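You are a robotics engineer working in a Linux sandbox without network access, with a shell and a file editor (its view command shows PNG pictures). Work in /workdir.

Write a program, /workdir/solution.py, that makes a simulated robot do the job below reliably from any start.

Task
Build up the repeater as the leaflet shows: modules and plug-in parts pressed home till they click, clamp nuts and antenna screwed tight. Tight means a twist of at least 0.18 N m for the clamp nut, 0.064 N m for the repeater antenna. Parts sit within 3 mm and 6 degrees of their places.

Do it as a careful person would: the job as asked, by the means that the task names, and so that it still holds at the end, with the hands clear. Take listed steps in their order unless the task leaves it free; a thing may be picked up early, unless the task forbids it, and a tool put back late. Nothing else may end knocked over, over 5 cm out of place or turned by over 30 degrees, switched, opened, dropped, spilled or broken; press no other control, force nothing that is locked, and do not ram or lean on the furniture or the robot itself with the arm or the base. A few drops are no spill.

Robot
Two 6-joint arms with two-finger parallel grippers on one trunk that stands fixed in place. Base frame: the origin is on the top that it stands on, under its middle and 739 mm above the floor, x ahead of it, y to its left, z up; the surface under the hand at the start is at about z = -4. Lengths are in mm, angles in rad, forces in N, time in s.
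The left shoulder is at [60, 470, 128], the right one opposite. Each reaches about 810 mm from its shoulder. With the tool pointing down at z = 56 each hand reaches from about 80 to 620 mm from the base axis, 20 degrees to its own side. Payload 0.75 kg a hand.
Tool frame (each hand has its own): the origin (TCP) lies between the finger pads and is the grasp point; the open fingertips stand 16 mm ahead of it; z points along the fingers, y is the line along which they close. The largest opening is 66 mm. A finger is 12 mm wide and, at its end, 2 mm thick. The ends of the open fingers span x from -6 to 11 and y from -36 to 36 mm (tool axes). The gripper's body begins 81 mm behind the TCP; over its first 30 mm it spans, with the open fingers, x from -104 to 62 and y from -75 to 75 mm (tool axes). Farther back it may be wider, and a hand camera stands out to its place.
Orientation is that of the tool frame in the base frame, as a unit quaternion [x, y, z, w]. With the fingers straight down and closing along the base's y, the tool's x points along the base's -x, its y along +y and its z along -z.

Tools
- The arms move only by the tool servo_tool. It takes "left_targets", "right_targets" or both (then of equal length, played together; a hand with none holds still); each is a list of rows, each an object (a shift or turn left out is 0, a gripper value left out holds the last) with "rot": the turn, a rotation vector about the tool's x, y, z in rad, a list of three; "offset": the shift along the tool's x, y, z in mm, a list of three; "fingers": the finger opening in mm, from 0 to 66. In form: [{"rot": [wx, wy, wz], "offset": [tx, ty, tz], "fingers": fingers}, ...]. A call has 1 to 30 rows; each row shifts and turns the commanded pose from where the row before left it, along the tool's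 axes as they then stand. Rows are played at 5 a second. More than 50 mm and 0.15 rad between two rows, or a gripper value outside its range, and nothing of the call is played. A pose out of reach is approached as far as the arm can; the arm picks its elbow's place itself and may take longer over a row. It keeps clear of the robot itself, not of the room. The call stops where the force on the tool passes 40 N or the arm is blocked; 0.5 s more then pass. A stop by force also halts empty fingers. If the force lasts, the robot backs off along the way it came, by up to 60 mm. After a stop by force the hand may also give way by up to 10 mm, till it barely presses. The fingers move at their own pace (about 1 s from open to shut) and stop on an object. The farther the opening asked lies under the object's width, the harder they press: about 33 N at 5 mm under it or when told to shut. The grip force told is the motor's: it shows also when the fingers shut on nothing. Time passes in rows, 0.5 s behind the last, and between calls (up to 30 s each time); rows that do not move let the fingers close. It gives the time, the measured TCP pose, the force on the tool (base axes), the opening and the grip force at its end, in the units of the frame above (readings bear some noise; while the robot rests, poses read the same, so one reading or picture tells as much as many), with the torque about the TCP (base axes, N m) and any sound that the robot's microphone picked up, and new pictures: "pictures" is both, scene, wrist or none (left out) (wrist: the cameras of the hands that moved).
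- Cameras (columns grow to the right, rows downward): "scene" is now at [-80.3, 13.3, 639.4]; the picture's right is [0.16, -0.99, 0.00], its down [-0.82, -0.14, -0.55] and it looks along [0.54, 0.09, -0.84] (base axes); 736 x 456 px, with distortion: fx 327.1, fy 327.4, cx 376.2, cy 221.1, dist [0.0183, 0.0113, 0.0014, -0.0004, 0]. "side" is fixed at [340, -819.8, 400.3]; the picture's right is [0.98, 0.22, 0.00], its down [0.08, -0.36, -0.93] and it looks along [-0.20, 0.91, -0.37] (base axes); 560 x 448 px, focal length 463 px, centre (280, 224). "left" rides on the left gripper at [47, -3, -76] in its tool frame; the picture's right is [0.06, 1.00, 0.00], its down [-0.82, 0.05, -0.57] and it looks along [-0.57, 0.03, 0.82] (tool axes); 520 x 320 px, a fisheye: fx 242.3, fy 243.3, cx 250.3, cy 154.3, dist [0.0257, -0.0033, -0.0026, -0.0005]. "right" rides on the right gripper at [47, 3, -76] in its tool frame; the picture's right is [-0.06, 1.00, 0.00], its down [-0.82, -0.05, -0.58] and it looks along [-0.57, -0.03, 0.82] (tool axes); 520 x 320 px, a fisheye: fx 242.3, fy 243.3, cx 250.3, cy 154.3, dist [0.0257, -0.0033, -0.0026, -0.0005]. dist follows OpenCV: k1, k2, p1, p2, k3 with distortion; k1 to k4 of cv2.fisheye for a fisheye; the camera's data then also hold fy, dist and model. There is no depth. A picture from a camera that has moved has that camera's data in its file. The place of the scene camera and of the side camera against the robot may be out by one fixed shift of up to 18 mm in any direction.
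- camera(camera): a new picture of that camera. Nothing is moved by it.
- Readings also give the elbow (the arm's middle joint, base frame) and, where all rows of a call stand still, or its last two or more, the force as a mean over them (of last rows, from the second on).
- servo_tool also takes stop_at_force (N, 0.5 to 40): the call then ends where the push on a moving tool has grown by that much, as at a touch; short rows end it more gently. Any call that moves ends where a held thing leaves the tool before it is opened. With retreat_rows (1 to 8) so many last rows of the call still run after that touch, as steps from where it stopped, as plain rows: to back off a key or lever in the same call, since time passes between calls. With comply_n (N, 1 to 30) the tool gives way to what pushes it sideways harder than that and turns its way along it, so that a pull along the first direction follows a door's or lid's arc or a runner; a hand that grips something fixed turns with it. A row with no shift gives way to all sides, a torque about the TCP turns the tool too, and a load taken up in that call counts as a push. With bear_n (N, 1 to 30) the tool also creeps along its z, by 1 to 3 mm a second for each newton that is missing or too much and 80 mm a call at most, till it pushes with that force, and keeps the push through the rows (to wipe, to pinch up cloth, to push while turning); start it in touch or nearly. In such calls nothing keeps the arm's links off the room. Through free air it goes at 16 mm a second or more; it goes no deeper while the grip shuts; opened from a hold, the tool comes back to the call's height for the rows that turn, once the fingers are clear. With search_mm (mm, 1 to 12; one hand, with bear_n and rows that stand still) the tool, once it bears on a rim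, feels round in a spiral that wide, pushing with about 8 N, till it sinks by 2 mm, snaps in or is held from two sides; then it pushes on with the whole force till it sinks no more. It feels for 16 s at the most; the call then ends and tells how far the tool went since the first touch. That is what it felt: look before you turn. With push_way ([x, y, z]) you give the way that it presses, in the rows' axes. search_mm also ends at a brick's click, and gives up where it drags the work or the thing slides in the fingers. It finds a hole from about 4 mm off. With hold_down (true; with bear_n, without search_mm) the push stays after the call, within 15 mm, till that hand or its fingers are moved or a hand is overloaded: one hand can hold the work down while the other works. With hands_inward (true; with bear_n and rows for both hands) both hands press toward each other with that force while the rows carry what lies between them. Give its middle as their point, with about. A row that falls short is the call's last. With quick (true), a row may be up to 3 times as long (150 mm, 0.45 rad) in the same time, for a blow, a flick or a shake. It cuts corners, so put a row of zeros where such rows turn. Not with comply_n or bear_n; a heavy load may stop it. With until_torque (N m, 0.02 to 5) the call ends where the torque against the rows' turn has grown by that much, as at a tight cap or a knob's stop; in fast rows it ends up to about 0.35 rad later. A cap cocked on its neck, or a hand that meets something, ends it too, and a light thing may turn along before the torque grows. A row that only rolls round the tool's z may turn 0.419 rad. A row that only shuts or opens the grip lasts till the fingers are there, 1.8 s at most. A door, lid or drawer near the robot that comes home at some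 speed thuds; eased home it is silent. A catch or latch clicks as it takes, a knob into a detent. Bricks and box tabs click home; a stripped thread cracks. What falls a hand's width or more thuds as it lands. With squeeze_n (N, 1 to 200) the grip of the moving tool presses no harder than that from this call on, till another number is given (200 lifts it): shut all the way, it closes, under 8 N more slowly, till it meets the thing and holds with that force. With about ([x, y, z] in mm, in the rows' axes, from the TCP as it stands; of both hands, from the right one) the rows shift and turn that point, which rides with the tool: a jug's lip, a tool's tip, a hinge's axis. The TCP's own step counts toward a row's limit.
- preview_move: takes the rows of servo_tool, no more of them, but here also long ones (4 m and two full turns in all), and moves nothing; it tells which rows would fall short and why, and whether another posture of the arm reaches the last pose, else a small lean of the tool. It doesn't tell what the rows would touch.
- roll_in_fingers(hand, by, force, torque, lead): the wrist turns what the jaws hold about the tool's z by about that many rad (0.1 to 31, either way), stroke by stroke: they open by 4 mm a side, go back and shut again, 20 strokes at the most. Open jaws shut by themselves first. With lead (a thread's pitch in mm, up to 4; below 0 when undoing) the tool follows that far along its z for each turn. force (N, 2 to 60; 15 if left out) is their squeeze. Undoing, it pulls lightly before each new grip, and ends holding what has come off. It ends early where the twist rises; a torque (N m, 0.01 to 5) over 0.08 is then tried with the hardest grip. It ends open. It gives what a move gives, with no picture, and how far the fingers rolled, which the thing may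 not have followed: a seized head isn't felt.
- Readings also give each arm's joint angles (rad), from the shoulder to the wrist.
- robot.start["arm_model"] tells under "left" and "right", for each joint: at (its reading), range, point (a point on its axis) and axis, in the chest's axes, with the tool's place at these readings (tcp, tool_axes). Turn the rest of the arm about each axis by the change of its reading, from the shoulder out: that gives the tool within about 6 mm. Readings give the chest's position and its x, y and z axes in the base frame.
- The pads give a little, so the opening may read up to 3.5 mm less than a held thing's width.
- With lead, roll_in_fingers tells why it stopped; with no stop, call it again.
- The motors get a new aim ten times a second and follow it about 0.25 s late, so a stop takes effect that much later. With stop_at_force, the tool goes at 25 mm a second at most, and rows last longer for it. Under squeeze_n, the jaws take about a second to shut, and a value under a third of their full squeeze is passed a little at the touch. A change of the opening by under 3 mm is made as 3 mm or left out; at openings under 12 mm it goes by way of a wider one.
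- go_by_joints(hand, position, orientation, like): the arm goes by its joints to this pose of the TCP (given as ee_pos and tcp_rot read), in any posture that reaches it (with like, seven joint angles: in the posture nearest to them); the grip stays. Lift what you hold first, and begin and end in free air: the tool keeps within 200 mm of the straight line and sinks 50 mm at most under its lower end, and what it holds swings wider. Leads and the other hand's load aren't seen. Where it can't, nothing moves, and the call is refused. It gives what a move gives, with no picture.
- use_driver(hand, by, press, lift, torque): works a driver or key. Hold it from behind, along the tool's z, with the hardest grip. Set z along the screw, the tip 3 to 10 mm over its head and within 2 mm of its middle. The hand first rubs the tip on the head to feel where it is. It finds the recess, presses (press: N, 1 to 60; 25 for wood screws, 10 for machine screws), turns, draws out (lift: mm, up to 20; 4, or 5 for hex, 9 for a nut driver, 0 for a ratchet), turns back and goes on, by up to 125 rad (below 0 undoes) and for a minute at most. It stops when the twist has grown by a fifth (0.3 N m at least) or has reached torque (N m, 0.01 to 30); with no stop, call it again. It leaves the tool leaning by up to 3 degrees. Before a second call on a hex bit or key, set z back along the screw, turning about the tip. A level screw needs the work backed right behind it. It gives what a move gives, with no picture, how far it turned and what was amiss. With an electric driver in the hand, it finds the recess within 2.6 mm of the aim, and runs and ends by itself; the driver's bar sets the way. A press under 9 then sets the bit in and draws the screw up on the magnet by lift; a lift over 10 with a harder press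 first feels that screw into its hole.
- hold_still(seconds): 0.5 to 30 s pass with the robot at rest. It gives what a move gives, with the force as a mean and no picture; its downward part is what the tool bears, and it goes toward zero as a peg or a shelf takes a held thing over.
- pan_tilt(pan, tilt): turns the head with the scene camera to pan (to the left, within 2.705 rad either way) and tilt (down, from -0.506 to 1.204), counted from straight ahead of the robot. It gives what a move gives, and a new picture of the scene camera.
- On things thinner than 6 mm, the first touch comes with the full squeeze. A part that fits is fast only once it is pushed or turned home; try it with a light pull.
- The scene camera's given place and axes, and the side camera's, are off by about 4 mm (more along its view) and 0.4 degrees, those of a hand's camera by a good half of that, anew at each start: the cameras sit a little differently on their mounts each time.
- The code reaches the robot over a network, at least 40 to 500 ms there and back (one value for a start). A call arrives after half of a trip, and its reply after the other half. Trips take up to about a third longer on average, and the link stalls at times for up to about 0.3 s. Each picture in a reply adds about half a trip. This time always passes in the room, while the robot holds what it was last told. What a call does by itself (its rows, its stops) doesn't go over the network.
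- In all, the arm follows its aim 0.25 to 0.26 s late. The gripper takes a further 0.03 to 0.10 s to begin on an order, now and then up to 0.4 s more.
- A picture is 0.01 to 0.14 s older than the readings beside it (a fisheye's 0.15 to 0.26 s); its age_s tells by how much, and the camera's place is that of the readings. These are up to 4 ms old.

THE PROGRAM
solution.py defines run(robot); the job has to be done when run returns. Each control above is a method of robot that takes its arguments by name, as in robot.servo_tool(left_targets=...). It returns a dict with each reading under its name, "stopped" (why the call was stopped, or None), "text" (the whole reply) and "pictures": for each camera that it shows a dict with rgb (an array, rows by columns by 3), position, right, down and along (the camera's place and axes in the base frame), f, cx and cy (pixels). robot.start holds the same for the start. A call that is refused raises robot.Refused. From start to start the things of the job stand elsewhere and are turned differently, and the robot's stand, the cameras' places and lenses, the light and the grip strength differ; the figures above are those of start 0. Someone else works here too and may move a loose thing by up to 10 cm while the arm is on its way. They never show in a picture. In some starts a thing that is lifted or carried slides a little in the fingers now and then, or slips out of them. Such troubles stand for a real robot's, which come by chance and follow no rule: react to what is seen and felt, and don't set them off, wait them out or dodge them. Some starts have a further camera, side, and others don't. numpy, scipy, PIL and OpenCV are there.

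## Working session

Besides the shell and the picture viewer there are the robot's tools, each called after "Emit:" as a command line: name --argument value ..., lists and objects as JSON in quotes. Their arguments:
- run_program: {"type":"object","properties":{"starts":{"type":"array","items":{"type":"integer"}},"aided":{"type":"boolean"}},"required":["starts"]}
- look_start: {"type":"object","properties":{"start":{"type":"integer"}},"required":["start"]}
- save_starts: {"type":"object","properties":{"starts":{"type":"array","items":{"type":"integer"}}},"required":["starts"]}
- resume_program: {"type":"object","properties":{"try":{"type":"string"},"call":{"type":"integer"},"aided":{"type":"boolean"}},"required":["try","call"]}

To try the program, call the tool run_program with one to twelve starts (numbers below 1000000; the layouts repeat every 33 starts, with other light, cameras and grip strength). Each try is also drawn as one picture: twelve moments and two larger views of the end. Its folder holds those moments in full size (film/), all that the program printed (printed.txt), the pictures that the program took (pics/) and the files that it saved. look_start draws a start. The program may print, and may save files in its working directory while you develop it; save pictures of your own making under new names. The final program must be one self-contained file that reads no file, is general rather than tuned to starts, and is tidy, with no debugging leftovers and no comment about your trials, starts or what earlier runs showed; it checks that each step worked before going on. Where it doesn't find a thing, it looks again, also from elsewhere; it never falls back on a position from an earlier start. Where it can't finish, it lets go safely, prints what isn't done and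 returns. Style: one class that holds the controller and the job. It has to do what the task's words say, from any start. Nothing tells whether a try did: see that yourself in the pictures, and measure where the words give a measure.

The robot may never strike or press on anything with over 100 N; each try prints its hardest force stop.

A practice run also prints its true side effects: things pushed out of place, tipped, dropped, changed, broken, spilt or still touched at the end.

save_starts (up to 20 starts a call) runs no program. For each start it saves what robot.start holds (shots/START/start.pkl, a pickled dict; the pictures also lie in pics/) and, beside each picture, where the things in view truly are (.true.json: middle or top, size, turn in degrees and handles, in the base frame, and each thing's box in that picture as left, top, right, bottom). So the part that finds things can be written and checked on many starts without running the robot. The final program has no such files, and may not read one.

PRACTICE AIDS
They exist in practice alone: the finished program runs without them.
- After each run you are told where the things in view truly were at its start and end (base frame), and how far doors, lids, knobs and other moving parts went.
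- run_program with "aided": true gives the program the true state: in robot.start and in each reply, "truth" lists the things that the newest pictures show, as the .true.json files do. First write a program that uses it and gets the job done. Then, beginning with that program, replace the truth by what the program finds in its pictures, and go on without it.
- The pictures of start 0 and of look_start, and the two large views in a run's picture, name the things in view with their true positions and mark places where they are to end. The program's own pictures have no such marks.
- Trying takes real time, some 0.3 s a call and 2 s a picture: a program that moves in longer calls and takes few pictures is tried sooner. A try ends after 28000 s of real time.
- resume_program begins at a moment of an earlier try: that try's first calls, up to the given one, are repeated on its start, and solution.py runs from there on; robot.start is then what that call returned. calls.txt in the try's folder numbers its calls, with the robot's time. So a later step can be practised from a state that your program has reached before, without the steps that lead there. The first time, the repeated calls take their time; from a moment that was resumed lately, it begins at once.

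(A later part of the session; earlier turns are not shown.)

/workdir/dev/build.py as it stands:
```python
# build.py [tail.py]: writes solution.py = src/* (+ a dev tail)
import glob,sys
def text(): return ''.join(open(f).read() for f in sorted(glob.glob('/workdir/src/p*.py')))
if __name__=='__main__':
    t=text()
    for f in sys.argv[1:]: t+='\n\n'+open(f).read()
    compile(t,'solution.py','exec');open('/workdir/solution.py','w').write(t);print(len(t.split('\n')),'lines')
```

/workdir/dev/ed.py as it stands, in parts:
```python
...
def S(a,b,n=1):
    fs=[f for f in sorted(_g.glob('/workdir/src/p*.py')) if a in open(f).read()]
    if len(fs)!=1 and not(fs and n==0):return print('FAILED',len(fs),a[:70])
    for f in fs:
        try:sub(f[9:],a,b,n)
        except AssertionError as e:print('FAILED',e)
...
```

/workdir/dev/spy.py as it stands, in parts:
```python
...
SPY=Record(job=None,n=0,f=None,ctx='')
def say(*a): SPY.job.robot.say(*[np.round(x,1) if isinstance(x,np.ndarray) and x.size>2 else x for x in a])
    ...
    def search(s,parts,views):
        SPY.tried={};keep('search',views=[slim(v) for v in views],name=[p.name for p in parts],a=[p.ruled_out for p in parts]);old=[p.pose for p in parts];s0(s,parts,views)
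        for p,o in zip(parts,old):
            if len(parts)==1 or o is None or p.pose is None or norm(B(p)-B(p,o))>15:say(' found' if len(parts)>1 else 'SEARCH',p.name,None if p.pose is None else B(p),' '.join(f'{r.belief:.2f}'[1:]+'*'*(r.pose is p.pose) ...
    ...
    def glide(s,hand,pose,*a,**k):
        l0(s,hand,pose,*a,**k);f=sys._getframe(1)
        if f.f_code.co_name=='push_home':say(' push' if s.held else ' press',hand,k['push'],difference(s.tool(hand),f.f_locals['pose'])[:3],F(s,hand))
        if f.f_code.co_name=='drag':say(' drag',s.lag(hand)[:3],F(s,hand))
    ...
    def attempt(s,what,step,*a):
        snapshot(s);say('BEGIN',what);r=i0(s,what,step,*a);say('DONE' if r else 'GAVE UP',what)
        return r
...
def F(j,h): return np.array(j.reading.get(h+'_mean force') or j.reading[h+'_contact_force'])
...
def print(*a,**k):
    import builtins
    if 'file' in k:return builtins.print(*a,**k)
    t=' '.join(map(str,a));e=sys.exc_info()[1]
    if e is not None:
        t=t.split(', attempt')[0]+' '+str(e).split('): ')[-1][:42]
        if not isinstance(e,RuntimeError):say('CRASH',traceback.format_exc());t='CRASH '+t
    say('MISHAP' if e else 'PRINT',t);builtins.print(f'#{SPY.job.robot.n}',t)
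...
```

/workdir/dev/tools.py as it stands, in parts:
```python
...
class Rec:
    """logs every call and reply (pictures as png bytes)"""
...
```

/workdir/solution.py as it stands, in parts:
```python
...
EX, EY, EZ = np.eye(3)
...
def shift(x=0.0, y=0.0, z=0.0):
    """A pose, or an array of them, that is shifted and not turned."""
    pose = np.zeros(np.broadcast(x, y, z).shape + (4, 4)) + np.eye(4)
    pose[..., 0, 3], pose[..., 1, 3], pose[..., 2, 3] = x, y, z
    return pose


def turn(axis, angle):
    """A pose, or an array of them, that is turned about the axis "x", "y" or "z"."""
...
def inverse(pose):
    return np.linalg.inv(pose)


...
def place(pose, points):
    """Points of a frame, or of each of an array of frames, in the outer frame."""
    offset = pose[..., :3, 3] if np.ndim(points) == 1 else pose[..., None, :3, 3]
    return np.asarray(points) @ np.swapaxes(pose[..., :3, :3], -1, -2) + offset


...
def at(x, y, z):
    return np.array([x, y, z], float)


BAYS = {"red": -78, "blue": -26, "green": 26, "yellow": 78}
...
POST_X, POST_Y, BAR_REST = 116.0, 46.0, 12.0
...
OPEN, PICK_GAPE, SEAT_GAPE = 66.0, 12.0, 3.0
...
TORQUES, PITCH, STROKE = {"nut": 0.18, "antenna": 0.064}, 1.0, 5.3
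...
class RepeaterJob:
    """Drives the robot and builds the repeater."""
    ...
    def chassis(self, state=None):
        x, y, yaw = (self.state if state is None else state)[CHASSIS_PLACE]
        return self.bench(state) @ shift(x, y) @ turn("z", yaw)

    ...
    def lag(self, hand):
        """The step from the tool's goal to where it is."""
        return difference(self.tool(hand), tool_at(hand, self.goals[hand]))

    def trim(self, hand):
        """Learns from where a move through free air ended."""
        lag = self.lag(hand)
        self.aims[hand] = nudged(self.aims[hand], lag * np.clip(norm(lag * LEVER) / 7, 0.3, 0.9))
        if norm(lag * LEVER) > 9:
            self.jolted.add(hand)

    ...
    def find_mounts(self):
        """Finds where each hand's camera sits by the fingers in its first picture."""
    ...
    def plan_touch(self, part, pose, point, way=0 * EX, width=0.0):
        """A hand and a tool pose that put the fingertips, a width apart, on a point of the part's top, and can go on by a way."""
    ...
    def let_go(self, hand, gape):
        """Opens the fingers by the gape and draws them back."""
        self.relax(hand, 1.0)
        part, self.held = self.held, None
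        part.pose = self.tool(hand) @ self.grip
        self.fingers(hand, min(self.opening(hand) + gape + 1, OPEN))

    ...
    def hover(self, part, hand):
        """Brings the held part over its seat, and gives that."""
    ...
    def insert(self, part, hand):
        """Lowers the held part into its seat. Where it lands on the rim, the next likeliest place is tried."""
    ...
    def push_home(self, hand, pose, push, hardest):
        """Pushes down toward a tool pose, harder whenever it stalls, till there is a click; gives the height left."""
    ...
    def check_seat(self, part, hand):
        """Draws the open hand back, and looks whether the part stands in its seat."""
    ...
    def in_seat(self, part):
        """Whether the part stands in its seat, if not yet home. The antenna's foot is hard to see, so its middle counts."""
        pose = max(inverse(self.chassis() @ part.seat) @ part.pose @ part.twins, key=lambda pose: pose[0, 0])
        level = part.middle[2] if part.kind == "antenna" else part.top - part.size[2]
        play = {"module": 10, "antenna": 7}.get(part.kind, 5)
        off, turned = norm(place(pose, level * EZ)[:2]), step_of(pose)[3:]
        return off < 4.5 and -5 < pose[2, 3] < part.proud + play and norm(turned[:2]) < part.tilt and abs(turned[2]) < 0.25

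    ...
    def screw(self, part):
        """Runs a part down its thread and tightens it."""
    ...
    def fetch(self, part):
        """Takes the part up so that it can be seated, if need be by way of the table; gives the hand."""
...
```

View /workdir/v/a.png

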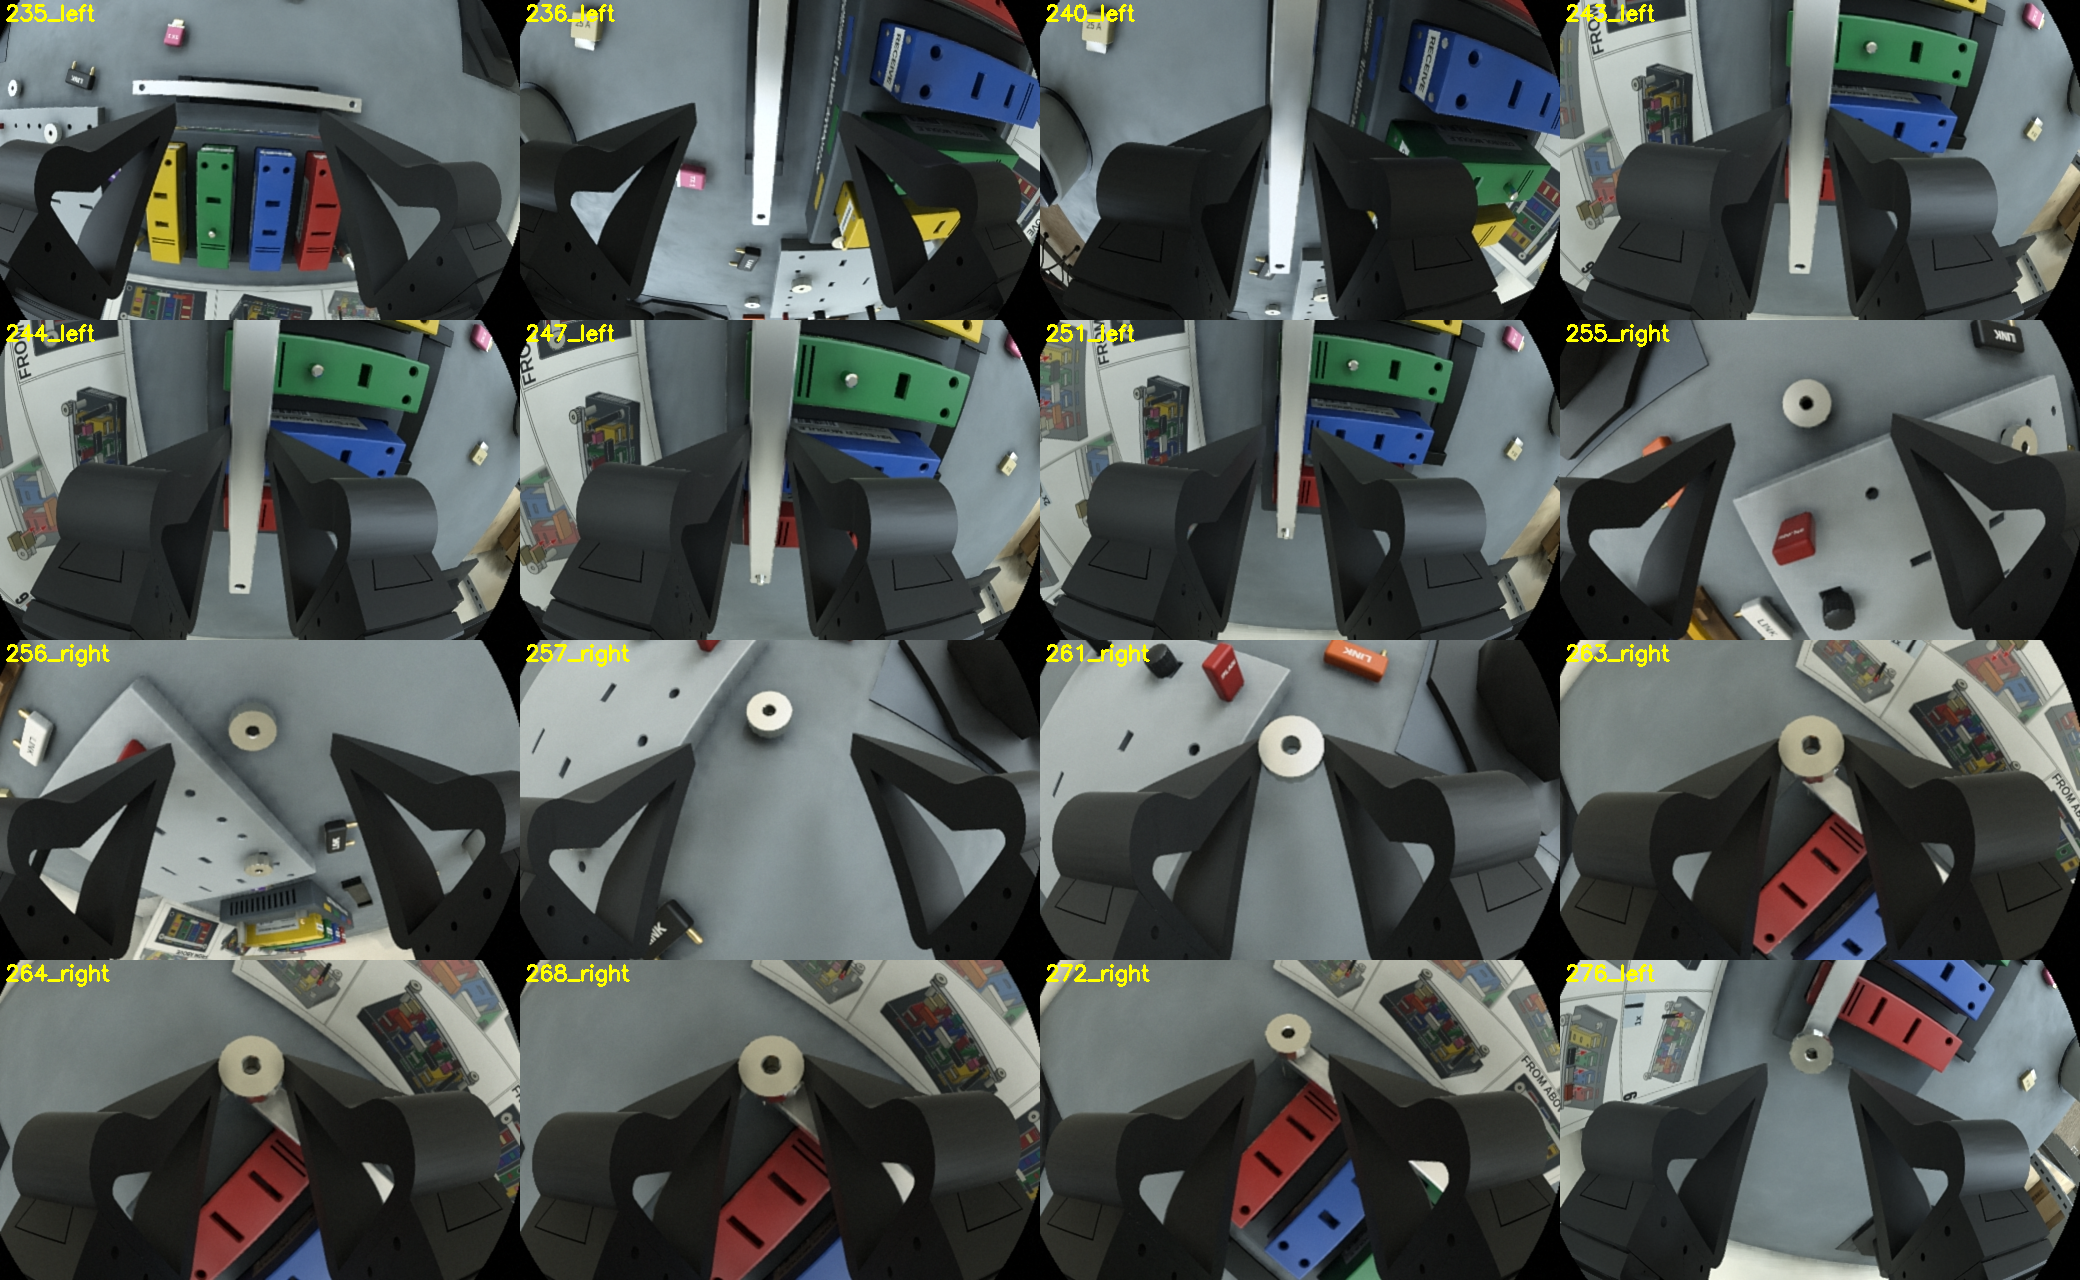

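```bash
cd /workdir && python - <<'EOF'
import cv2,numpy as np,glob
d='runs/046_start510/pics/'
names=['340_left','344_right','345_right','352_right','353_right','356_right']
ims=[]
for n in names:
    im=cv2.imread(d+n+'.png');cv2.putText(im,n,(5,20),0,0.7,(0,255,255),2);ims.append(im)
a=np.vstack([np.hstack(ims[i:i+3]) for i in range(0,6,3)])
fs=sorted(glob.glob('runs/046_start510/film/*'));print(fs)
cv2.imwrite('v/a.png',a)
EOF
grep -n '"bar"' solution.py; grep -n "^KINDS" -A6 solution.py; grep -n "^LANDINGS" -B1 -A3 solution.py; grep -n "def bar" -A16 solution.py; grep -n "def nut" -A12 solution.py; grep -n "^CHASSIS" -B12 -A12 solution.py
```

```text
['runs/046_start510/film/00_0s.png', 'runs/046_start510/film/01_42s.png', 'runs/046_start510/film/02_126s.png', 'runs/046_start510/film/03_184s.png', 'runs/046_start510/film/04_268s.png', 'runs/046_start510/film/05_425s.png', 'runs/046_start510/film/06_588s.png', 'runs/046_start510/film/07_897s.png', 'runs/046_start510/film/08_1051s.png', 'runs/046_start510/film/09_1232s.png', 'runs/046_start510/film/10_1515s.png', 'runs/046_start510/film/11_1758s.png']
701:KINDS = {"module": (11, 0.06, (1, 1.3, 1)), "bar": (2, 0.05, (0.3, 0.5, 1)), "nut": (6, 0.15, (0.4, 0.4, 1)),
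833:    return part_of("clamp bar", "bar", "light", shape, (0, POST_Y, MODULE_TOP), STUD_TOP - MODULE_TOP, grasps, [UPRIGHT], 2)
939:    borne = lowest - on_top(under, supports)[:, 2] < 6 + BAR_REST * (part.kind == "bar")
1122:        return ({"bar": 0.015, "antenna": 0.008}.get(part.kind, 0.004) * norm(step[:3])
1156:LANDINGS = {**dict.fromkeys(PLUGS, (6, 7)), "module": (6, 1), "bar": (6, 1), "nut": (2, 1), "antenna": (7, 2)}
1525:        if part.kind == "bar":
1589:            if part.kind == "bar" and part.pose is not None:
2221:        elif part.kind != "bar" and not self.clicked:
701:KINDS = {"module": (11, 0.06, (1, 1.3, 1)), "bar": (2, 0.05, (0.3, 0.5, 1)), "nut": (6, 0.15, (0.4, 0.4, 1)),
702-         "link": (2, 0.2, (0.5, 1, 0.5)), "fuse": (4.5, 0.4, (0.5, 1, 0.5)), "crystal": (2, 0.25, (0.5, 1, 0.5)),
703-         "knob": (2, 0.2, (0.5, 0.5, 1)), "key": (4, 0.15, (0.5, 1, 0.7)), "antenna": (3.5, 0.12, (1, 1, 1))}
704-FLAT_PLUGS = ("link", "fuse", "crystal", "key")
705-PLUGS = (*FLAT_PLUGS, "knob")
706-
707-
1155-# How far below the rim of its seat a part is aimed as it lands, and with what push.
1156:LANDINGS = {**dict.fromkeys(PLUGS, (6, 7)), "module": (6, 1), "bar": (6, 1), "nut": (2, 1), "antenna": (7, 2)}
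1157-TORQUES, PITCH, STROKE = {"nut": 0.18, "antenna": 0.064}, 1.0, 5.3
1158-# Points of the bench that each hand looks at in a survey, and its bearing in degrees.
1159-OUTLOOKS = {"right": [(330, -150, 0), (150, 30, 180), (300, 160, 120), (390, 240, 40), (420, 10, 90)],
801:def nut(name, x):
802-    shape = model(disc(at(0, 0, 14), 24.9, "any"), disc(at(0, 0, 14), 6, "dark"), disc(at(0, 0, 4), 24.9, "any", -EY),
803-                  disc(at(0, 0, 0), 13, "any", -EY), disc(at(0, 0, 0), 6, "dark", -EY),
804-                  solid((-12.5, -12.5, 4), (12.5, 12.5, 14)), solid((-6, -6, 0), (6, 6, 4)),
805-                  mirrors=[band(24.9, (4, 14)), band(13, (0, 3.7))])
806-    angles = np.arange(-180, 180, 7.5)
807-    grasps = [pinches(ACROSS_X, 25, [(0, 0, 9)], angles, [3.5, 2]),
808-              pinches(ACROSS_X, 25, [(0, 0, 9)], angles[abs(np.sin(angles * DEG)) > 0.55], [0], cost=0.6)]
809-    part = part_of(name, "nut", "light", shape, (x, POST_Y, MODULE_TOP + 10), STUD_TOP - MODULE_TOP - 10, grasps,
810-                   [UPRIGHT, UPSIDE_DOWN, ON_BACK, ON_FRONT, turn("x", 0.75), turn("x", -0.75)], 24)
811-    part.rests, part.stands = part.rests[:3], part.rests[3:]
812-    # Bare metal is light only where it mirrors a lamp.
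813-    part.tints.append("warm")
644-
645-
646-def fingers_model(width):
647-    """The edges of the fingers that their own camera sees against what lies behind."""
648-    edges = []
649-    for ends in ([(14.84, 15, -14), (8.58, 2.53, 16.37)], [(8.58, 0, 16.37), (-1.09, 0, 16.38)],
650-                 [(-1.09, 0, 16.38), (-17.57, 4.48, -30)]):
651-        ends = np.array(ends) + width / 2 * EY
652-        edges += [strokes(*pair, 0 * EX, 0 * EX, "dark", spacing=1.5) for pair in (ends, ends[::-1] * (1, -1, 1))]
653-    return Record(edges=np.vstack(edges), screens=[], mirrors=())
654-
655-
656:CHASSIS, TRAY = chassis_model(), tray_model()
657-BAR_PAD = model(solid((-88, -16, -BAR_REST), (88, 16, -1)))
658-TABLE = model(solid((-1500, -1500, -100), (1500, 1500, 0)))
659-ROOM = model(solid((-800, -900, 0), (-600, 500, 900)), solid((-800, 362, 0), (1500, 600, 900)))
660-OTHER_KIT = model(solid((485, -48, 0), (730, 92, 22)), solid((485, -85, 15), (730, 115, 50)),
661-                  solid((640, -90, 0), (730, 110, 90)), solid((715, -150, 0), (1400, 400, 330)))
662-LEAFLET = model(solid((-215, 0, -120), (215, 300, 0)))
663-LEAFLET_AT = shift(0, 152, 0) @ turn("x", 56 * DEG)
664-STAND = model(solid((-50, -50, 0), (50, 50, 60)), solid((-25, -58, 0), (25, 58, 45)), solid((-58, -25, 0), (58, 25, 45)),
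665-              solid((-200, -30, 0), (28, 30, 200)), solid((-250, -60, 200), (0, 60, 720)),
666-              *(solid((-200, y - 106, -20), (60, y + 106, 80)) for y in (-470, 470)))
667-ARM_BASE = model(*(solid((-x, -y, -20), (x, y, z)) for x, y, z in ((104, 43, 80), (43, 104, 80), (58, 24, 200), (24, 58, 200))))
668-ARM_BASES = [(ARM_BASE, shift(*shoulder[:2]) @ turn("z", angle)) for shoulder in SHOULDERS.values() for angle in (0, np.pi / 4)]
```

View /workdir/v/a.png

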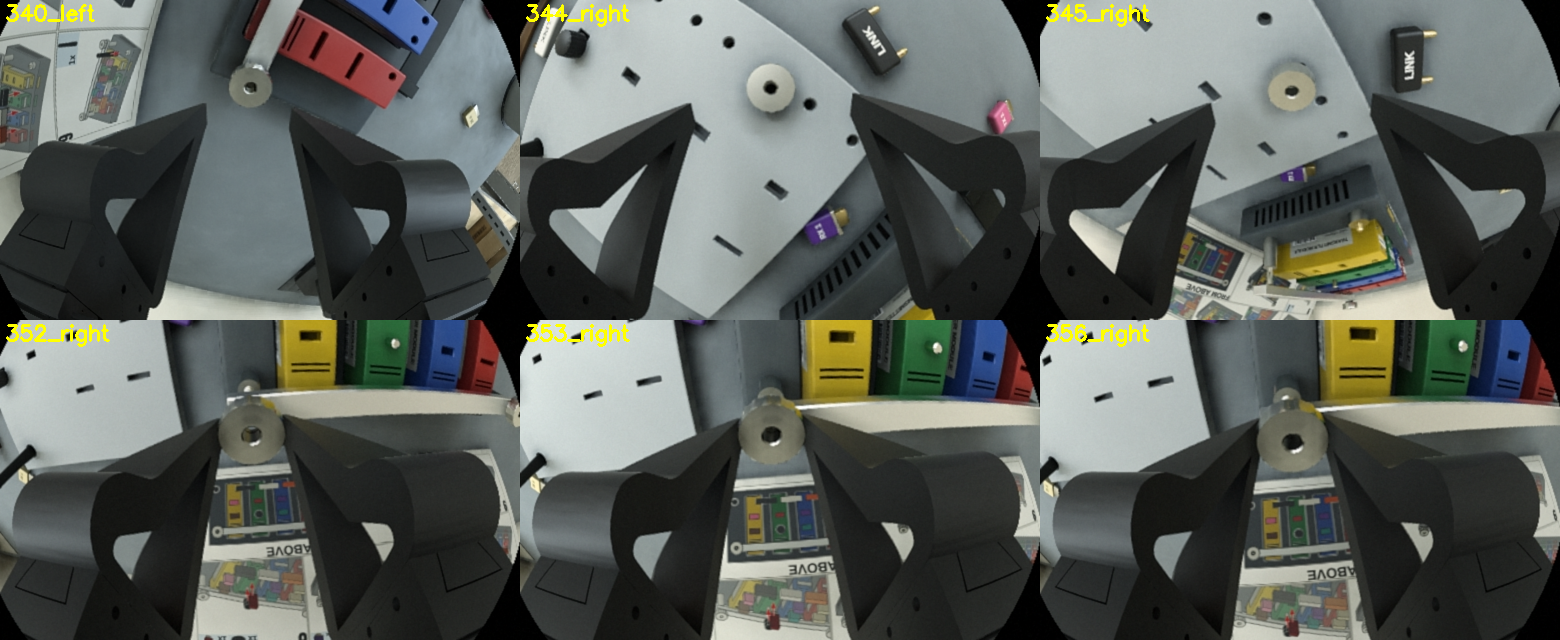

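```bash
cd /workdir && python - <<'EOF'
import cv2,numpy as np,glob
d='runs/046_start510/pics/'
a=cv2.resize(cv2.imread(d+'345_right.png')[200:320,180:420],None,fx=4,fy=4,interpolation=cv2.INTER_CUBIC)
f=cv2.imread('runs/046_start510/film/11_1758s.png');print(f.shape)
h,w=f.shape[:2]
b=cv2.resize(f[int(h*.26):int(h*.26)+int(w*.11),int(w*.42):int(w*.64)],(960,480),interpolation=cv2.INTER_CUBIC)
cv2.imwrite('v/a.png',np.hstack([a,b]))
EOF
sed -n 815,835p solution.py; grep -n "STUD_TOP" solution.py | head -4; grep -n "def refit" -A32 solution.py
```

```text
(400, 640, 3)


def antenna():
    body = rod((15.8, 15, 12.5, 11.7), (0, 24, 38, 84), "dark")
    body.edges = body.edges[body.edges[:, 8] < 0.5]
    shape = model(body, disc(at(0, 0, 84), 11.5, "any"))
    grasps = [pinches(ACROSS_X, 12, [(0, 0, 60), (0, 0, 45)], [angle], [3], final=abs(angle) < 40)
              for angle in range(-75, 76, 15)]
    part = part_of("antenna", "antenna", "dark", shape, SOCKET, 9, grasps, [ON_BACK], 24)
    part.stands = [shift(z=-12), *shift(z=-12) @ turn("z", np.arange(0, 360, 60) * DEG) @ turn("x", 0.11)]
    part.holder = TRAY_AT + (90, 80, 0)
    return part


def clamp_bar():
    shape = model(oblong(at(0, 0, 10), 255.5, 15.4, "light"), solid((-128, -8, 0), (128, 8, 10)),
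                  *(disc(at(x, 0, 10), 6.6, "dark") for x in (-POST_X, POST_X)))
    grasps = [pinches(ACROSS_Y, 16, [(0, 0, 5), (-15, 0, 5), (15, 0, 5)], range(-30, 31, 10), [2.5, 1])]
    return part_of("clamp bar", "bar", "light", shape, (0, POST_Y, MODULE_TOP), STUD_TOP - MODULE_TOP, grasps, [UPRIGHT], 2)


618:BAY_FLOOR, CHASSIS_TOP, MODULE_TOP, STUD_TOP = 12.0, 40.0, 72.0, 88.3
634:                   solid((x - 2.3, POST_Y - 2.3, 0), (x + 2.3, POST_Y + 2.3, STUD_TOP))]
809:    part = part_of(name, "nut", "light", shape, (x, POST_Y, MODULE_TOP + 10), STUD_TOP - MODULE_TOP - 10, grasps,
833:    return part_of("clamp bar", "bar", "light", shape, (0, POST_Y, MODULE_TOP), STUD_TOP - MODULE_TOP, grasps, [UPRIGHT], 2)
911:def refit(views, part, pose, spread, hiders=(), tries=2):
912-    """The part's pose near a guess; the spread is that of shifts of its middle and of turns about it."""
913-    middle, back = pose @ shift(*part.middle), shift(*-part.middle)
914-
915-    def sights_at(x):
916-        errors = shift(*np.r_[x[6:], 0, 0, 0].reshape(-1, 3).T)
917-        return [sight_of(view, part.model, nudged(middle, x) @ back, error @ view.pose, hiders)
918-                for view, error in zip(views, errors)]
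919-
920-    root = np.eye(3 + 3 * len(views))
921-    root[:6, :6] = np.diag(spread) if np.ndim(spread) == 1 else spread
922-    result = fit(sights_at, root, tries)
923-    result.pose = nudged(middle, result.x) @ back
924-    return result
925-
926-
927-def best_of(views, part, poses, reach, spread, hiders=(), plane=(EX, EY), unlikely=lambda pose: 0):
928-    """Fits from the few poses that look likeliest at a glance at the last view."""
929-    guesses = sorted((glance(views[-1], part.model, pose, reach, hiders, plane) for pose in poses),
930-                     key=lambda guess: unlikely(guess[1]) - guess[0])
931-    return [refit(views, part, pose, spread, hiders, 0) for _, pose in guesses[:3 + len(poses) // 15]]
932-
933-
934-def unsound(part, pose, supports):
935-    """Whether the part can't rest so: sunk in the bench, on its pins on the table, or with nothing near under it."""
936-    skin, middle = place(pose, part.balls[:, :3]), place(pose, part.middle)
937-    # A module may also stick between the walls of its bay.
938-    under, lowest = np.r_[middle + (skin - middle) * (1.15 if part.kind == "module" else 0.9), [middle]], skin[:, 2].min()
939-    borne = lowest - on_top(under, supports)[:, 2] < 6 + BAR_REST * (part.kind == "bar")
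940-    low, high = part.model.boxes[0]
941-    core = balls_at(pose, np.array(list(itertools.product(*zip(low + 3.5, high - 3.5), [0]))))
942-    on_pins = part.kind in FLAT_PLUGS and pose[2, 2] > 0.8
943-    sunk = any((shape is TABLE and lowest < frame[2, 3] + (9 if on_pins else -3))
```

View /workdir/v/a.png

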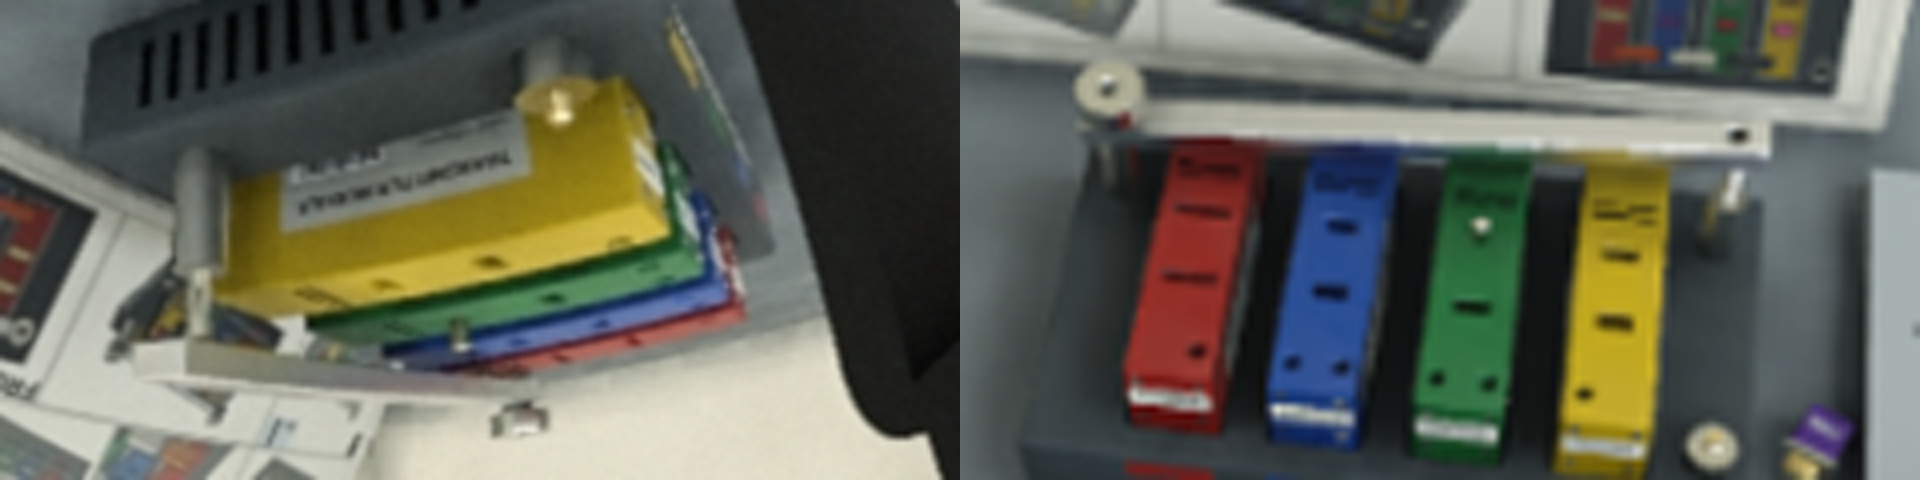

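```bash
cd /workdir && cat dev/lg.sh; ls runs/044_start489; ls runs | wc -l; find runs -name "log*.txt" | wc -l; f=$(ls runs/044_start494/*.txt); echo $f; sed -n '/BEGIN clamp bar/,/DONE clamp bar/p' runs/044_start494/log.txt | cut -c1-170
```

```text
#!/bin/bash
# lg.sh RUN FROM TO [exclude-regex]
awk -F'[# ]' -v a=$2 -v b=$3 '$2>=a && $2<=b' /workdir/runs/$1/dbg.txt | grep -v -E "${4:-SNAP|register True}" | sed 's/  */ /g;s/\[ /[/g;s/ \]/]/g' | cut -c1-${W:-140}
calls.txt
dbg.txt
film
film.png
log.pkl
ov
pics
printed.txt
snap
solution.py
spy.pkl
251
0
runs/044_start494/calls.txt runs/044_start494/dbg.txt runs/044_start494/printed.txtsed: can't read runs/044_start494/log.txt: No such file or directory
```

```bash
cd /workdir && sed -n '/BEGIN clamp bar/,/DONE clamp bar/p' runs/044_start494/dbg.txt | cut -c1-170; cat > dev/barstat.py <<'EOF'
import glob,re,numpy as np
np.set_printoptions(suppress=True,precision=1,linewidth=200)
num=lambda s:[float(x) for x in re.findall(r'-?\d+\.?\d*',s)]
R=[];names=[]
for f in sorted(glob.glob('/workdir/runs/*/dbg.txt')):
    t=open(f).read()
    m=re.search(r'BEGIN clamp bar(.*?)DONE clamp bar',t,re.S)
    if not m:continue
    L=m.group(1).split('\n')
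    ms=[l for l in L if ' miss ' in l];cs=[l for l in L if 'check_seat' in l]
    if not ms or not cs:continue
    try:
        a=num(re.findall(r'\[(.*?)\]',ms[-1])[0]);b=num(re.findall(r'\[(.*?)\]',cs[-1])[0]);sh=num(cs[-1].split('check_seat')[1])[0]
    except Exception as e:continue
    if len(a)==6 and len(b)==6:R.append(a+b+[sh,len(ms),len(cs)]);names.append(f.split('/')[3])
R=np.array(R);print(len(R))
for q in (0,1,5,50,95,99,100):print(q,np.percentile(R,q,axis=0))
print(np.bincount(R[:,13].astype(int)),np.bincount(R[:,14].astype(int)))
for i in np.argsort(-R[:,8])[:8]:print(names[i],R[i])
EOF
python dev/barstat.py
```

```text
#173 548 BEGIN clamp bar
#174 550  register True [0.79, 0.97, 0.71, 0.95, 0.89, 0.82] [58.0, 40.0, 8.0, 84.0, 69.0, 86.0] [ 0.6 -0.2 -0.3 -0.  -0.1 -0. ] [-0.3  0.6  0.   0.4  0.2  0. ]
#174 550  inspect clamp bar left 0.97 True [ -49. -111.   17.] [-0.  0.  1.] [0.97]
#174 550 PLAN clamp bar left w16 c0.6 g0.0 -0>0 seat
#175 556  approach 0.94/32 [ -47.3 -157.5  -60.6    0.3   -0.1 -176.4]
#178 562  fingers 0 -> 15.1 off [-0.4 -1.2  0.8] moved [-0.2  0.1 -0.2] 32.8
#179 564  grip 0.84/33 [-0.5  0.1 -0.9 -0.   0.4  0.1]
#181 572  register True [0.24, 0.0, 0.86, 0.94, 0.84, 0.76] [1.0, 0.0, 10.0, 49.0, 86.0, 7.0] [-0.6 -0.2 -0.2  0.  -0.  -0. ] [-0.3  0.7  0.   0.4  0.2  0. ]
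#181 572  grip 0.81/33 [ 0.3 -0.1  0.3  0.  -0.1 -0. ]
#182 574  register True [0.0, 0.0, 0.87, 0.9, 0.77, 0.67] [0.0, 0.0, 21.0, 45.0, 99.0, 8.0] [-0.1  0.1  0.2  0.  -0.   0. ] [-0.3  0.8 -0.1  0.4  0.2  0. ]
#182 574  grip 0.86/33 [ 0.5 -0.2  1.   0.  -0.3 -0.1]
#185 581  register True [0.0, 0.0, 0.84, 0.79, 0.8, 0.75] [0.0, 0.0, 25.0, 39.0, 104.0, 9.0] [ 0.2  0.2  0.4 -0.  -0.   0. ] [-0.2  0.9 -0.1  0.4  0.2  0. ]
#185 581  grip 0.79/33 [ 0.2 -0.1  0.   0.  -0.   0.1]
#185 581 miss [-0.6  0.6 15.8  0.2  0.1  0.2] [ 4.8 -5.  15.7] out aim [0. 0.] lag [-0.1  0.3  6.3]
#190 590  register True [0.0, 0.0, 0.86, 0.82, 0.72, 0.78] [0.0, 0.0, 25.0, 35.0, 100.0, 10.0] [ 0.1  0.1  0.4 -0.  -0.   0. ] [-0.2  0.9 -0.1  0.4  0.2  0. ]
#190 590  grip 0.83/33 [ 0.1 -0.   0.6  0.   0.4  0.1]
#190 590 miss [ 2.  -0.1 17.   0.2 -0.2 -0. ] [-6.2  7.8  6.8] out aim [ 0.8 -0.2] lag [1.2 0.2 5.9]
#195 599  register True [0.0, 0.0, 0.8, 0.77, 0.75, 0.75] [0.0, 0.0, 25.0, 36.0, 102.0, 9.0] [ 0.1  0.   0.5 -0.1 -0.1  0. ] [-0.1  0.9 -0.1  0.4  0.2  0. ]
#195 599  grip 0.86/33 [ 0.1 -0.2  1.8  0.   0.3  0.1]
#195 599 miss [ 1.1 -1.5 18.3  0.2 -0.8 -0.2] [-5.4  6.3  7.4] out aim [-0.2 -0.8] lag [ 1.8 -0.5  5.6]
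#200 608  register True [0.0, 0.0, 0.85, 0.87, 0.8, 0.81] [0.0, 0.0, 26.0, 39.0, 103.0, 6.0] [-0.  -0.1  0.2 -0.  -0.  -0. ] [-0.2  0.9 -0.1  0.4  0.2  0. ]
#200 608  grip 0.84/33 [-0.2 -0.2  1.4  0.1  0.4  0.1]
#200 608 miss [-2.8 -1.   7.2 -0.5  0.8  0. ] [ 5.  -5.5  2.5] IN aim [-1.2 -0.5] lag [ 0.2 -0.6 -5.4]
#203 614  fingers 20 -> 20.2 off [-0.1 -0.2 -0.3] moved [ 0.  -0.1 -0. ] 0.1
#204 617  register True [0.0, 0.0, 0.89, 0.89, 0.8, 0.85] [0.0, 0.0, 28.0, 57.0, 97.0, 6.0] [-0.3 -0.2  0.3 -0.  -0.  -0. ] [-0.2  1.  -0.1  0.4  0.2  0. ]
#204 617  check_seat 0.93/26 [-0.8 -0.9  1.1 -0.4 -1.4  0. ]
#204 617 DONE clamp bar
113
0 [-4.3 -1.8  4.1 -0.5 -1.8 -0.4 -4.  -1.8 -1.1 -0.8 -1.7 -0.3  0.7  1.   1. ]
1 [-2.9 -1.8  5.  -0.5 -1.  -0.4 -3.4 -1.7 -0.1 -0.4 -1.7 -0.3  0.8  1.   1. ]
5 [-1.8 -1.5  6.7 -0.3 -0.5 -0.3 -2.7 -1.6  0.5 -0.4 -1.5 -0.2  0.8  1.   1. ]
50 [ 0.1 -0.6  9.9 -0.1  0.1  0.  -0.1 -0.7  2.6  0.   0.5  0.   0.9  1.   1. ]
95 [ 1.7  0.5 12.6  0.2  0.6  0.1  1.8  0.4  4.1  0.3  1.2  0.2  0.9  3.4  1. ]
99 [ 2.4  0.6 14.   0.3  1.   0.2  2.7  0.6  6.1  0.5  1.6  0.4  1.   7.   1. ]
100 [ 2.4  0.7 15.2  0.5  1.1  0.3  2.8  0.8  6.9  0.5  1.7  0.6  1.   9.   1. ]
[ 0 85 17  5  1  0  2  2  0  1] [  0 113]
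036_start389 [-1.   0.2  9.5 -0.1  1.  -0.4 -2.6  0.8  6.9  0.1  1.4 -0.1  0.8  1.   1. ]
037_start420 [-1.9 -0.7  9.  -0.1 -0.2 -0.3 -4.  -1.   6.2  0.5  1.5 -0.2  0.8  1.   1. ]
038_start453 [-0.8 -0.4 10.8 -0.3  0.3 -0.2 -3.2 -0.3  5.  -0.1  1.3 -0.   0.8  1.   1. ]
033_start302 [-0.9  0.5 11.3 -0.2  0.6 -0.1 -2.2 -0.1  4.5  0.1  1.1 -0.1  0.8  1.   1. ]
033_start314 [-1.2  0.2  9.9 -0.1  0.2 -0.2 -2.2  0.5  4.4  0.1  0.7 -0.1  1.   1.   1. ]
031_start271 [ 0.1 -1.  10.3 -0.2  0.4 -0.2 -0.7 -1.   4.1  0.1  1.   0.2  0.9  1.   1. ]
037_start401 [-0.5  0.   9.7 -0.   0.2  0.1 -1.9  0.6  4.1  0.2  1.  -0.1  0.9  1.   1. ]
037_start424 [ 0.3  0.6  9.6  0.1  0.2 -0.1 -0.5  0.4  4.1 -0.2  1.1 -0.1  1.   1.   1. ]
```

```bash
cd /workdir && grep -n "def touch\|self.touch" solution.py; sed -n 612,622p solution.py; grep -n "def module" -A16 solution.py | tail -8; grep -n "def locate" -A34 solution.py; grep -n "def inspect" -A48 solution.py
```

```text
def at(x, y, z):
    return np.array([x, y, z], float)


BAYS = {"red": -78, "blue": -26, "green": 26, "yellow": 78}
BAY_FLOOR, CHASSIS_TOP, MODULE_TOP, STUD_TOP = 12.0, 40.0, 72.0, 88.3
POST_X, POST_Y, BAR_REST = 116.0, 46.0, 12.0
SOCKET = at(117.8, -50.1, 50.5)
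TRAY_AT = at(300, 10, 18)

739-    pieces += [disc(at(x, LINK_Y, 60), 5.3, "dark") for x in (-9, 9) if abs(BAYS[paint] + x) < 80]
740-    pieces += [oblong(at(0, FRONT_Y, 60), *slot, "dark"),
741-               rod(4.3, (60, 70), "light", y=REAR_Y) if paint == "green" else oblong(at(0, REAR_Y, 60), *slot, "dark")]
742-    spots = [(x, 60 * side, z, 0, side, 0, side) for x in (-8, -4, 0, 4, 8) for z in (44, 48) for side in (-1, 1)]
743-    spots += [(x, y, 30 + 30 * side, 0, 0, side, side) for x in (-8, 8) for y in (-38, -25, 0, 25, 42) for side in (-1, 1)]
744-    grasps = [pinches(ACROSS_X, 32, [(0, 0, 42), (0, -18, 42), (0, 18, 42)], range(-180, 180, 10), [3]),
745-              pinches(ACROSS_Z, 60, [(0, -4, 30), (0, -30, 30), (0, 34, 30)], range(0, 360, 10), [3, -4], final=False)]
746-    return part_of(name, "module", paint, model(*pieces), (BAYS[paint], -0.3, BAY_FLOOR), 25.3, grasps,
1636:    def locate(self, part):
1637-        """Finds a part: where it was last, else nearby, else anywhere. A weak find counts if there is no better one."""
1638-        views, last, finds = [], part.pose, [(0.0, None)]
1639-
1640-        def confirmed():
1641-            point, belief = place(part.pose, part.middle), self.inspect(part, views)
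1642-            if belief > self.enough_for(part):
1643-                part.ruled_out.clear()
1644-                return True
1645-            part.ruled_out.append(point)
1646-            finds.append((belief, part.pose))
1647-            return False
1648-
1649-        def found(tries):
1650-            for _ in range(tries * bool(views)):
1651-                self.search([part], views)
1652-                if part.pose is None or confirmed():
1653-                    return part.pose is not None
1654-            return False
1655-
1656-        if last is not None:
1657-            if confirmed():
1658-                return
1659-            if not finds[-1][0]:
1660-                part.ruled_out.pop()
1661-            point = on_top(place(last, part.middle[None]), self.supports(part))[0]
1662-            views += filter(None, [self.look_at(HANDS, point, 260, bearing=bearing) for bearing in (-1.6, 1.6)])
1663-            if found(2):
1664-                return
1665-        views = self.survey()
1666-        if found(2):
1667-            return
1668-        self.search([other for other in self.parts if not other.seated], views)
1669-        if not found(3):
1670-            part.ruled_out = part.ruled_out[2:] if part.pose is not None else []
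1593:    def inspect(self, part, views):
1594-        """Looks closely at a part, from more sides till it is clear how it lies; gives the belief in that, if any."""
1595-        looks, sides, belief = [], [], 0.0
1596-        standing = self.chassis() @ part.seat @ shift(z=part.proud)
1597-        for count in range(5):
1598-            point = place(part.pose, part.middle)
1599-            toward = unit(min((shoulder - point for shoulder in SHOULDERS.values()), key=norm)) - 1.3 * sum(sides)
1600-            aslant = max(unit(part.sides @ part.pose[:3, :3].T), key=lambda side: side[:2] @ toward[:2] - 9 * (side[2] < 0.2))
1601-            sides.append(aslant if count or on_end(part, part.pose) else EZ)
1602-            view = self.look_at(HANDS, point, 125 + part.size.max() / 2, sides[-1], without=part)
1603-            if view is None:
1604-                break
1605-            looks.append(view)
1606-            guesses = [pose for pose in (part.pose, standing) if norm(place(pose, part.middle) - point) < 30]
1607-            result = recognise(looks[-3:], part, self.feet(part, point), 14, self.hiders(part), guesses)
1608-            belief = result.belief * (not self.is_taken(part, result.pose))
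1609-            if belief < min(0.36 + 0.1 * count, 0.54):
1610-                break
1611-            part.pose = result.pose
1612-            part.sure = result.sure or self.in_seat(part)
1613-            if part.sure and belief > (self.enough_for(part) if count else 0.78):
1614-                self.check_neighbours(part, view)
1615-                return belief
1616-        views += looks[-1:]
1617-        return belief * (belief > 0.56)
1618-
1619-    def enough_for(self, part):
1620-        """The belief that settles where a part is. Much on the bench is grey, so a grey part needs more."""
1621-        return 0.56 if part.sure and (PAINTS[part.paint] or self.in_seat(part)) else 0.68
1622-
1623-    def check_neighbours(self, part, view):
1624-        """Brings the poses of the other loose parts in a close view up to date."""
1625-        for other in self.parts:
1626-            if other is part or other.seated or other.pose is None or norm((other.pose - view.pose)[:3, 3]) > 260:
1627-                continue
1628-            last, result = other.pose, refit([view], other, other.pose, RESTING * 1.5, self.hiders(other))
1629-            if result.sought[0] > 20 and result.share > 0.55:
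1630-                other.pose = result.pose
1631-            elif result.sought[0] > 20 and result.share < 0.3:
1632-                self.search([other], [view])
1633-                if other.pose is None or norm((other.pose - last)[:3, 3]) > 130:
1634-                    other.pose = last
1635-
1636-    def locate(self, part):
1637-        """Finds a part: where it was last, else nearby, else anywhere. A weak find counts if there is no better one."""
1638-        views, last, finds = [], part.pose, [(0.0, None)]
1639-
1640-        def confirmed():
1641-            point, belief = place(part.pose, part.middle), self.inspect(part, views)
```

```bash
cd /workdir/dev && cat > e_bar.py <<'EOF'
from ed import *
S('''    def press(self, part):
        """Presses a part that stands in its seat home with the shut fingertips."""
        seat = self.chassis() @ part.seat
        touch = self.plan_touch(part, seat, place(seat, min(part.top, 60) * EZ))
''','''    def push_on(self, part, x, hardest):
        """Pushes with the shut fingertips on the top of a part in its seat; gives how far above its place that stays."""
        seat = self.chassis() @ part.seat
        touch = self.plan_touch(part, seat, place(seat, at(x, 0, min(part.top, 60))))
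''')
S('''        height = self.push_home(touch.hand, touch.pose, 6, 50)
        self.glide(touch.hand, shift(z=30) @ touch.pose, 8)
''','''        height = self.push_home(touch.hand, touch.pose, 6, hardest)
        self.glide(touch.hand, shift(z=30) @ touch.pose, 8)
        return height

    def check_ends(self, bar):
        """Feels whether both ends of the bar have gone down over their studs."""
        left, right = (self.push_on(bar, BAYS[paint], 7) for paint in ("red", "yellow"))
        if max(left, right) > 7:
            slope = (left - right) / (BAYS["yellow"] - BAYS["red"])
            bar.pose = self.chassis() @ bar.seat @ shift(z=(left + right) / 2) @ turn("y", slope)
            raise RuntimeError("it rests on top of a stud")

    def press(self, part):
        """Presses a part that stands in its seat home."""
        height = self.push_on(part, 0, 50)
''')
S('''            if not self.in_seat(part):
                self.insert(part, self.fetch(part))
        if part.kind in TORQUES:
            self.screw(part)
        elif part.kind != "bar" and not self.clicked:
''','''            # Pictures don't tell for sure whether the bar is down, so it is laid anew at each attempt.
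            if part.kind == "bar" or not self.in_seat(part):
                self.insert(part, self.fetch(part))
        if part.kind in TORQUES:
            self.screw(part)
        elif part.kind == "bar":
            self.check_ends(part)
        elif not self.clicked:
''')
EOF
python e_bar.py
cat > x10.py <<'EOF'
RESUME=None
_i=RepeaterJob.insert;_p=RepeaterJob.push_on;_done=[]
START=int(os.getcwd().split('start')[-1])
def _insert(s,part,hand):
    if part.kind!='bar' or _done or START==510:return _i(s,part,hand)
    _done.append(1);seat=s.hover(part,hand)
    x=POST_X*(1 if START%2 else -1);a=0.02*(1 if START%4<2 else -1)
    bad=seat@shift(x)@turn('z',a)@turn('y',0.066*np.sign(x))@shift(-x)
    s.glide(hand,shift(z=22)@bad@inverse(s.grip),3);s.trim(hand)
    s.glide(hand,shift(z=1)@bad@inverse(s.grip),1.5,2,push=2);say('FORCED',s.lag(hand)[:3],F(s,hand))
    s.let_go(hand,SEAT_GAPE+1)
    try:s.check_seat(part,hand)
    except RuntimeError as e:say('FORCED check_seat caught it')
def _push(s,part,x,hardest):
    h=_p(s,part,x,hardest);say('PUSH_ON',part.name,x,round(h,1));return h
RepeaterJob.insert=_insert;RepeaterJob.push_on=_push
def run(robot):
    robot=Rec(robot);j=SPY.job=RepeaterJob(robot)
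    j.find_mounts();j.attempt('look',j.take_stock)
    for p in j.parts[:5]:
        if not j.attempt(p.name,j.install,p):break
    j.attempt('withdrawing',j.withdraw)
EOF
cd .. && python dev/build.py && python dev/lint.py | grep -v "unused local"; python dev/build.py dev/spy.py dev/x10.py; grep -n "def glide" -A32 solution.py
```

```text
2273 lines
unused top run
longest line 132
2413 lines
1369:    def glide(self, hand, pose, stride=12, rests=0, **options):
1370-        """Moves the tool straight to a pose, by the stride in each row."""
1371-        path = joints_for(hand, between(tool_at(hand, self.goals[hand]), pose, stride))
1372-        if joint_room(path).min() < -0.1:
1373-            raise RuntimeError("out of reach")
1374-        self.play(hand, [*path] + [path[-1]] * rests, **options)
1375-
1376-    def relax(self, hand, push=0.0, goal=None, **options):
1377-        """Lets the arm rest without strain where it is, or at joint angles nearby."""
1378-        self.goals[hand], self.senses[hand] = self.joints(hand) if goal is None else goal, np.zeros(6)
1379-        self.play(hand, [self.goals[hand]] * 2, push=push, **options)
1380-
1381-    def fingers(self, hand, width, **options):
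1382-        self.command("servo_tool", **{f"{hand}_targets": [{"fingers": float(width)}, {}]}, **options)
1383-
1384-    # ------------------------------------------------------------ seeing
1385-
1386-    def camera_of(self, view, state, jitter=np.zeros(6)):
1387-        """The true pose of a view's camera by a calibration."""
1388-        if view.hand is None:
1389-            return nudged(view.given, jitter)
1390-        tool = tool_at(view.hand, view.joints + state[ZEROS[view.hand]] + jitter)
1391-        return tool @ nudged(self.mounts[view.hand], state[MOUNTS[view.hand]])
1392-
1393-    def last_view(self, camera):
1394-        """The view of the last reply, with the robot's own parts marked as not clear."""
1395-        view = make_view(self.reading["pictures"][camera])
1396-        view.hand, view.given = camera if camera in HANDS else None, view.pose
1397-        if view.hand:
1398-            view.joints = joints_for(camera, self.read_pose(camera))
1399-            view.pose = self.camera_of(view, self.state)
1400-            if self.held:
1401-                self.held.pose = self.tool(camera) @ self.grip
--
2346:    def glide(s,hand,pose,*a,**k):
2347-        l0(s,hand,pose,*a,**k);f=sys._getframe(1)
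2348-        if f.f_code.co_name=='push_home':say(' push' if s.held else ' press',hand,k['push'],difference(s.tool(hand),f.f_locals['pose'])[:3],F(s,hand))
2349-        if f.f_code.co_name=='drag':say(' drag',s.lag(hand)[:3],F(s,hand))
2350-    J.glide=glide
2351-    t0=J.settle
2352-    def settle(s,hand):
2353-        if norm(s.lag(hand)[:3])>2.5:say(' settle',s.lag(hand)[:3],F(s,hand))
2354-        t0(s,hand)
2355-    J.settle=settle
2356-    i0=J.attempt
2357-    def attempt(s,what,step,*a):
2358-        snapshot(s);say('BEGIN',what);r=i0(s,what,step,*a);say('DONE' if r else 'GAVE UP',what)
2359-        return r
2360-    J.attempt=attempt
2361-    k0=J.stroke
2362-    def stroke(s,part,hand,pose,angle,*a,**k):
2363-        r=k0(s,part,hand,pose,angle,*a,**k);say(f' stroke {angle} {k.get("until_torque",0):.2f}',r,SPY.roll[-2]);return r
2364-    J.stroke=stroke;k1=J.roll;SPY.roll=[]
2365-    def roll(s,hand,angle,**k):
2366-        q=s.joints(hand)[5];g=tool_at(hand,s.goals[hand]);k1(s,hand,angle,**k);SPY.roll.append(f'{s.joints(hand)[5]-q:.2f} {difference(s.tool(hand),g)[:3].round(1)} {F(s,hand)} {s.reading[hand+"_wrist_torque"][2]} {s.opening(hand)} {s.reading[hand+"_grasp_force"]}')
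2367-    J.roll=roll
2368-_wrap()
2369-def F(j,h): return np.array(j.reading.get(h+'_mean force') or j.reading[h+'_contact_force'])
2370-def snapshot(j):
2371-    d={k:v for k,v in vars(j).items() if k not in('robot','reading','parts','held','views')};d['parts']=[{k:v for k,v in vars(p).items() if k in('pose','seated','trace')} for p in j.parts]
2372-    d['held']=[p is j.held for p in j.parts];os.makedirs('snap',exist_ok=True);pickle.dump(d,open(f'snap/{j.robot.n}.pkl','wb'))
2373-def print(*a,**k):
2374-    import builtins
2375-    if 'file' in k:return builtins.print(*a,**k)
2376-    t=' '.join(map(str,a));e=sys.exc_info()[1]
2377-    if e is not None:
2378-        t=t.split(', attempt')[0]+' '+str(e).split('): ')[-1][:42]
```

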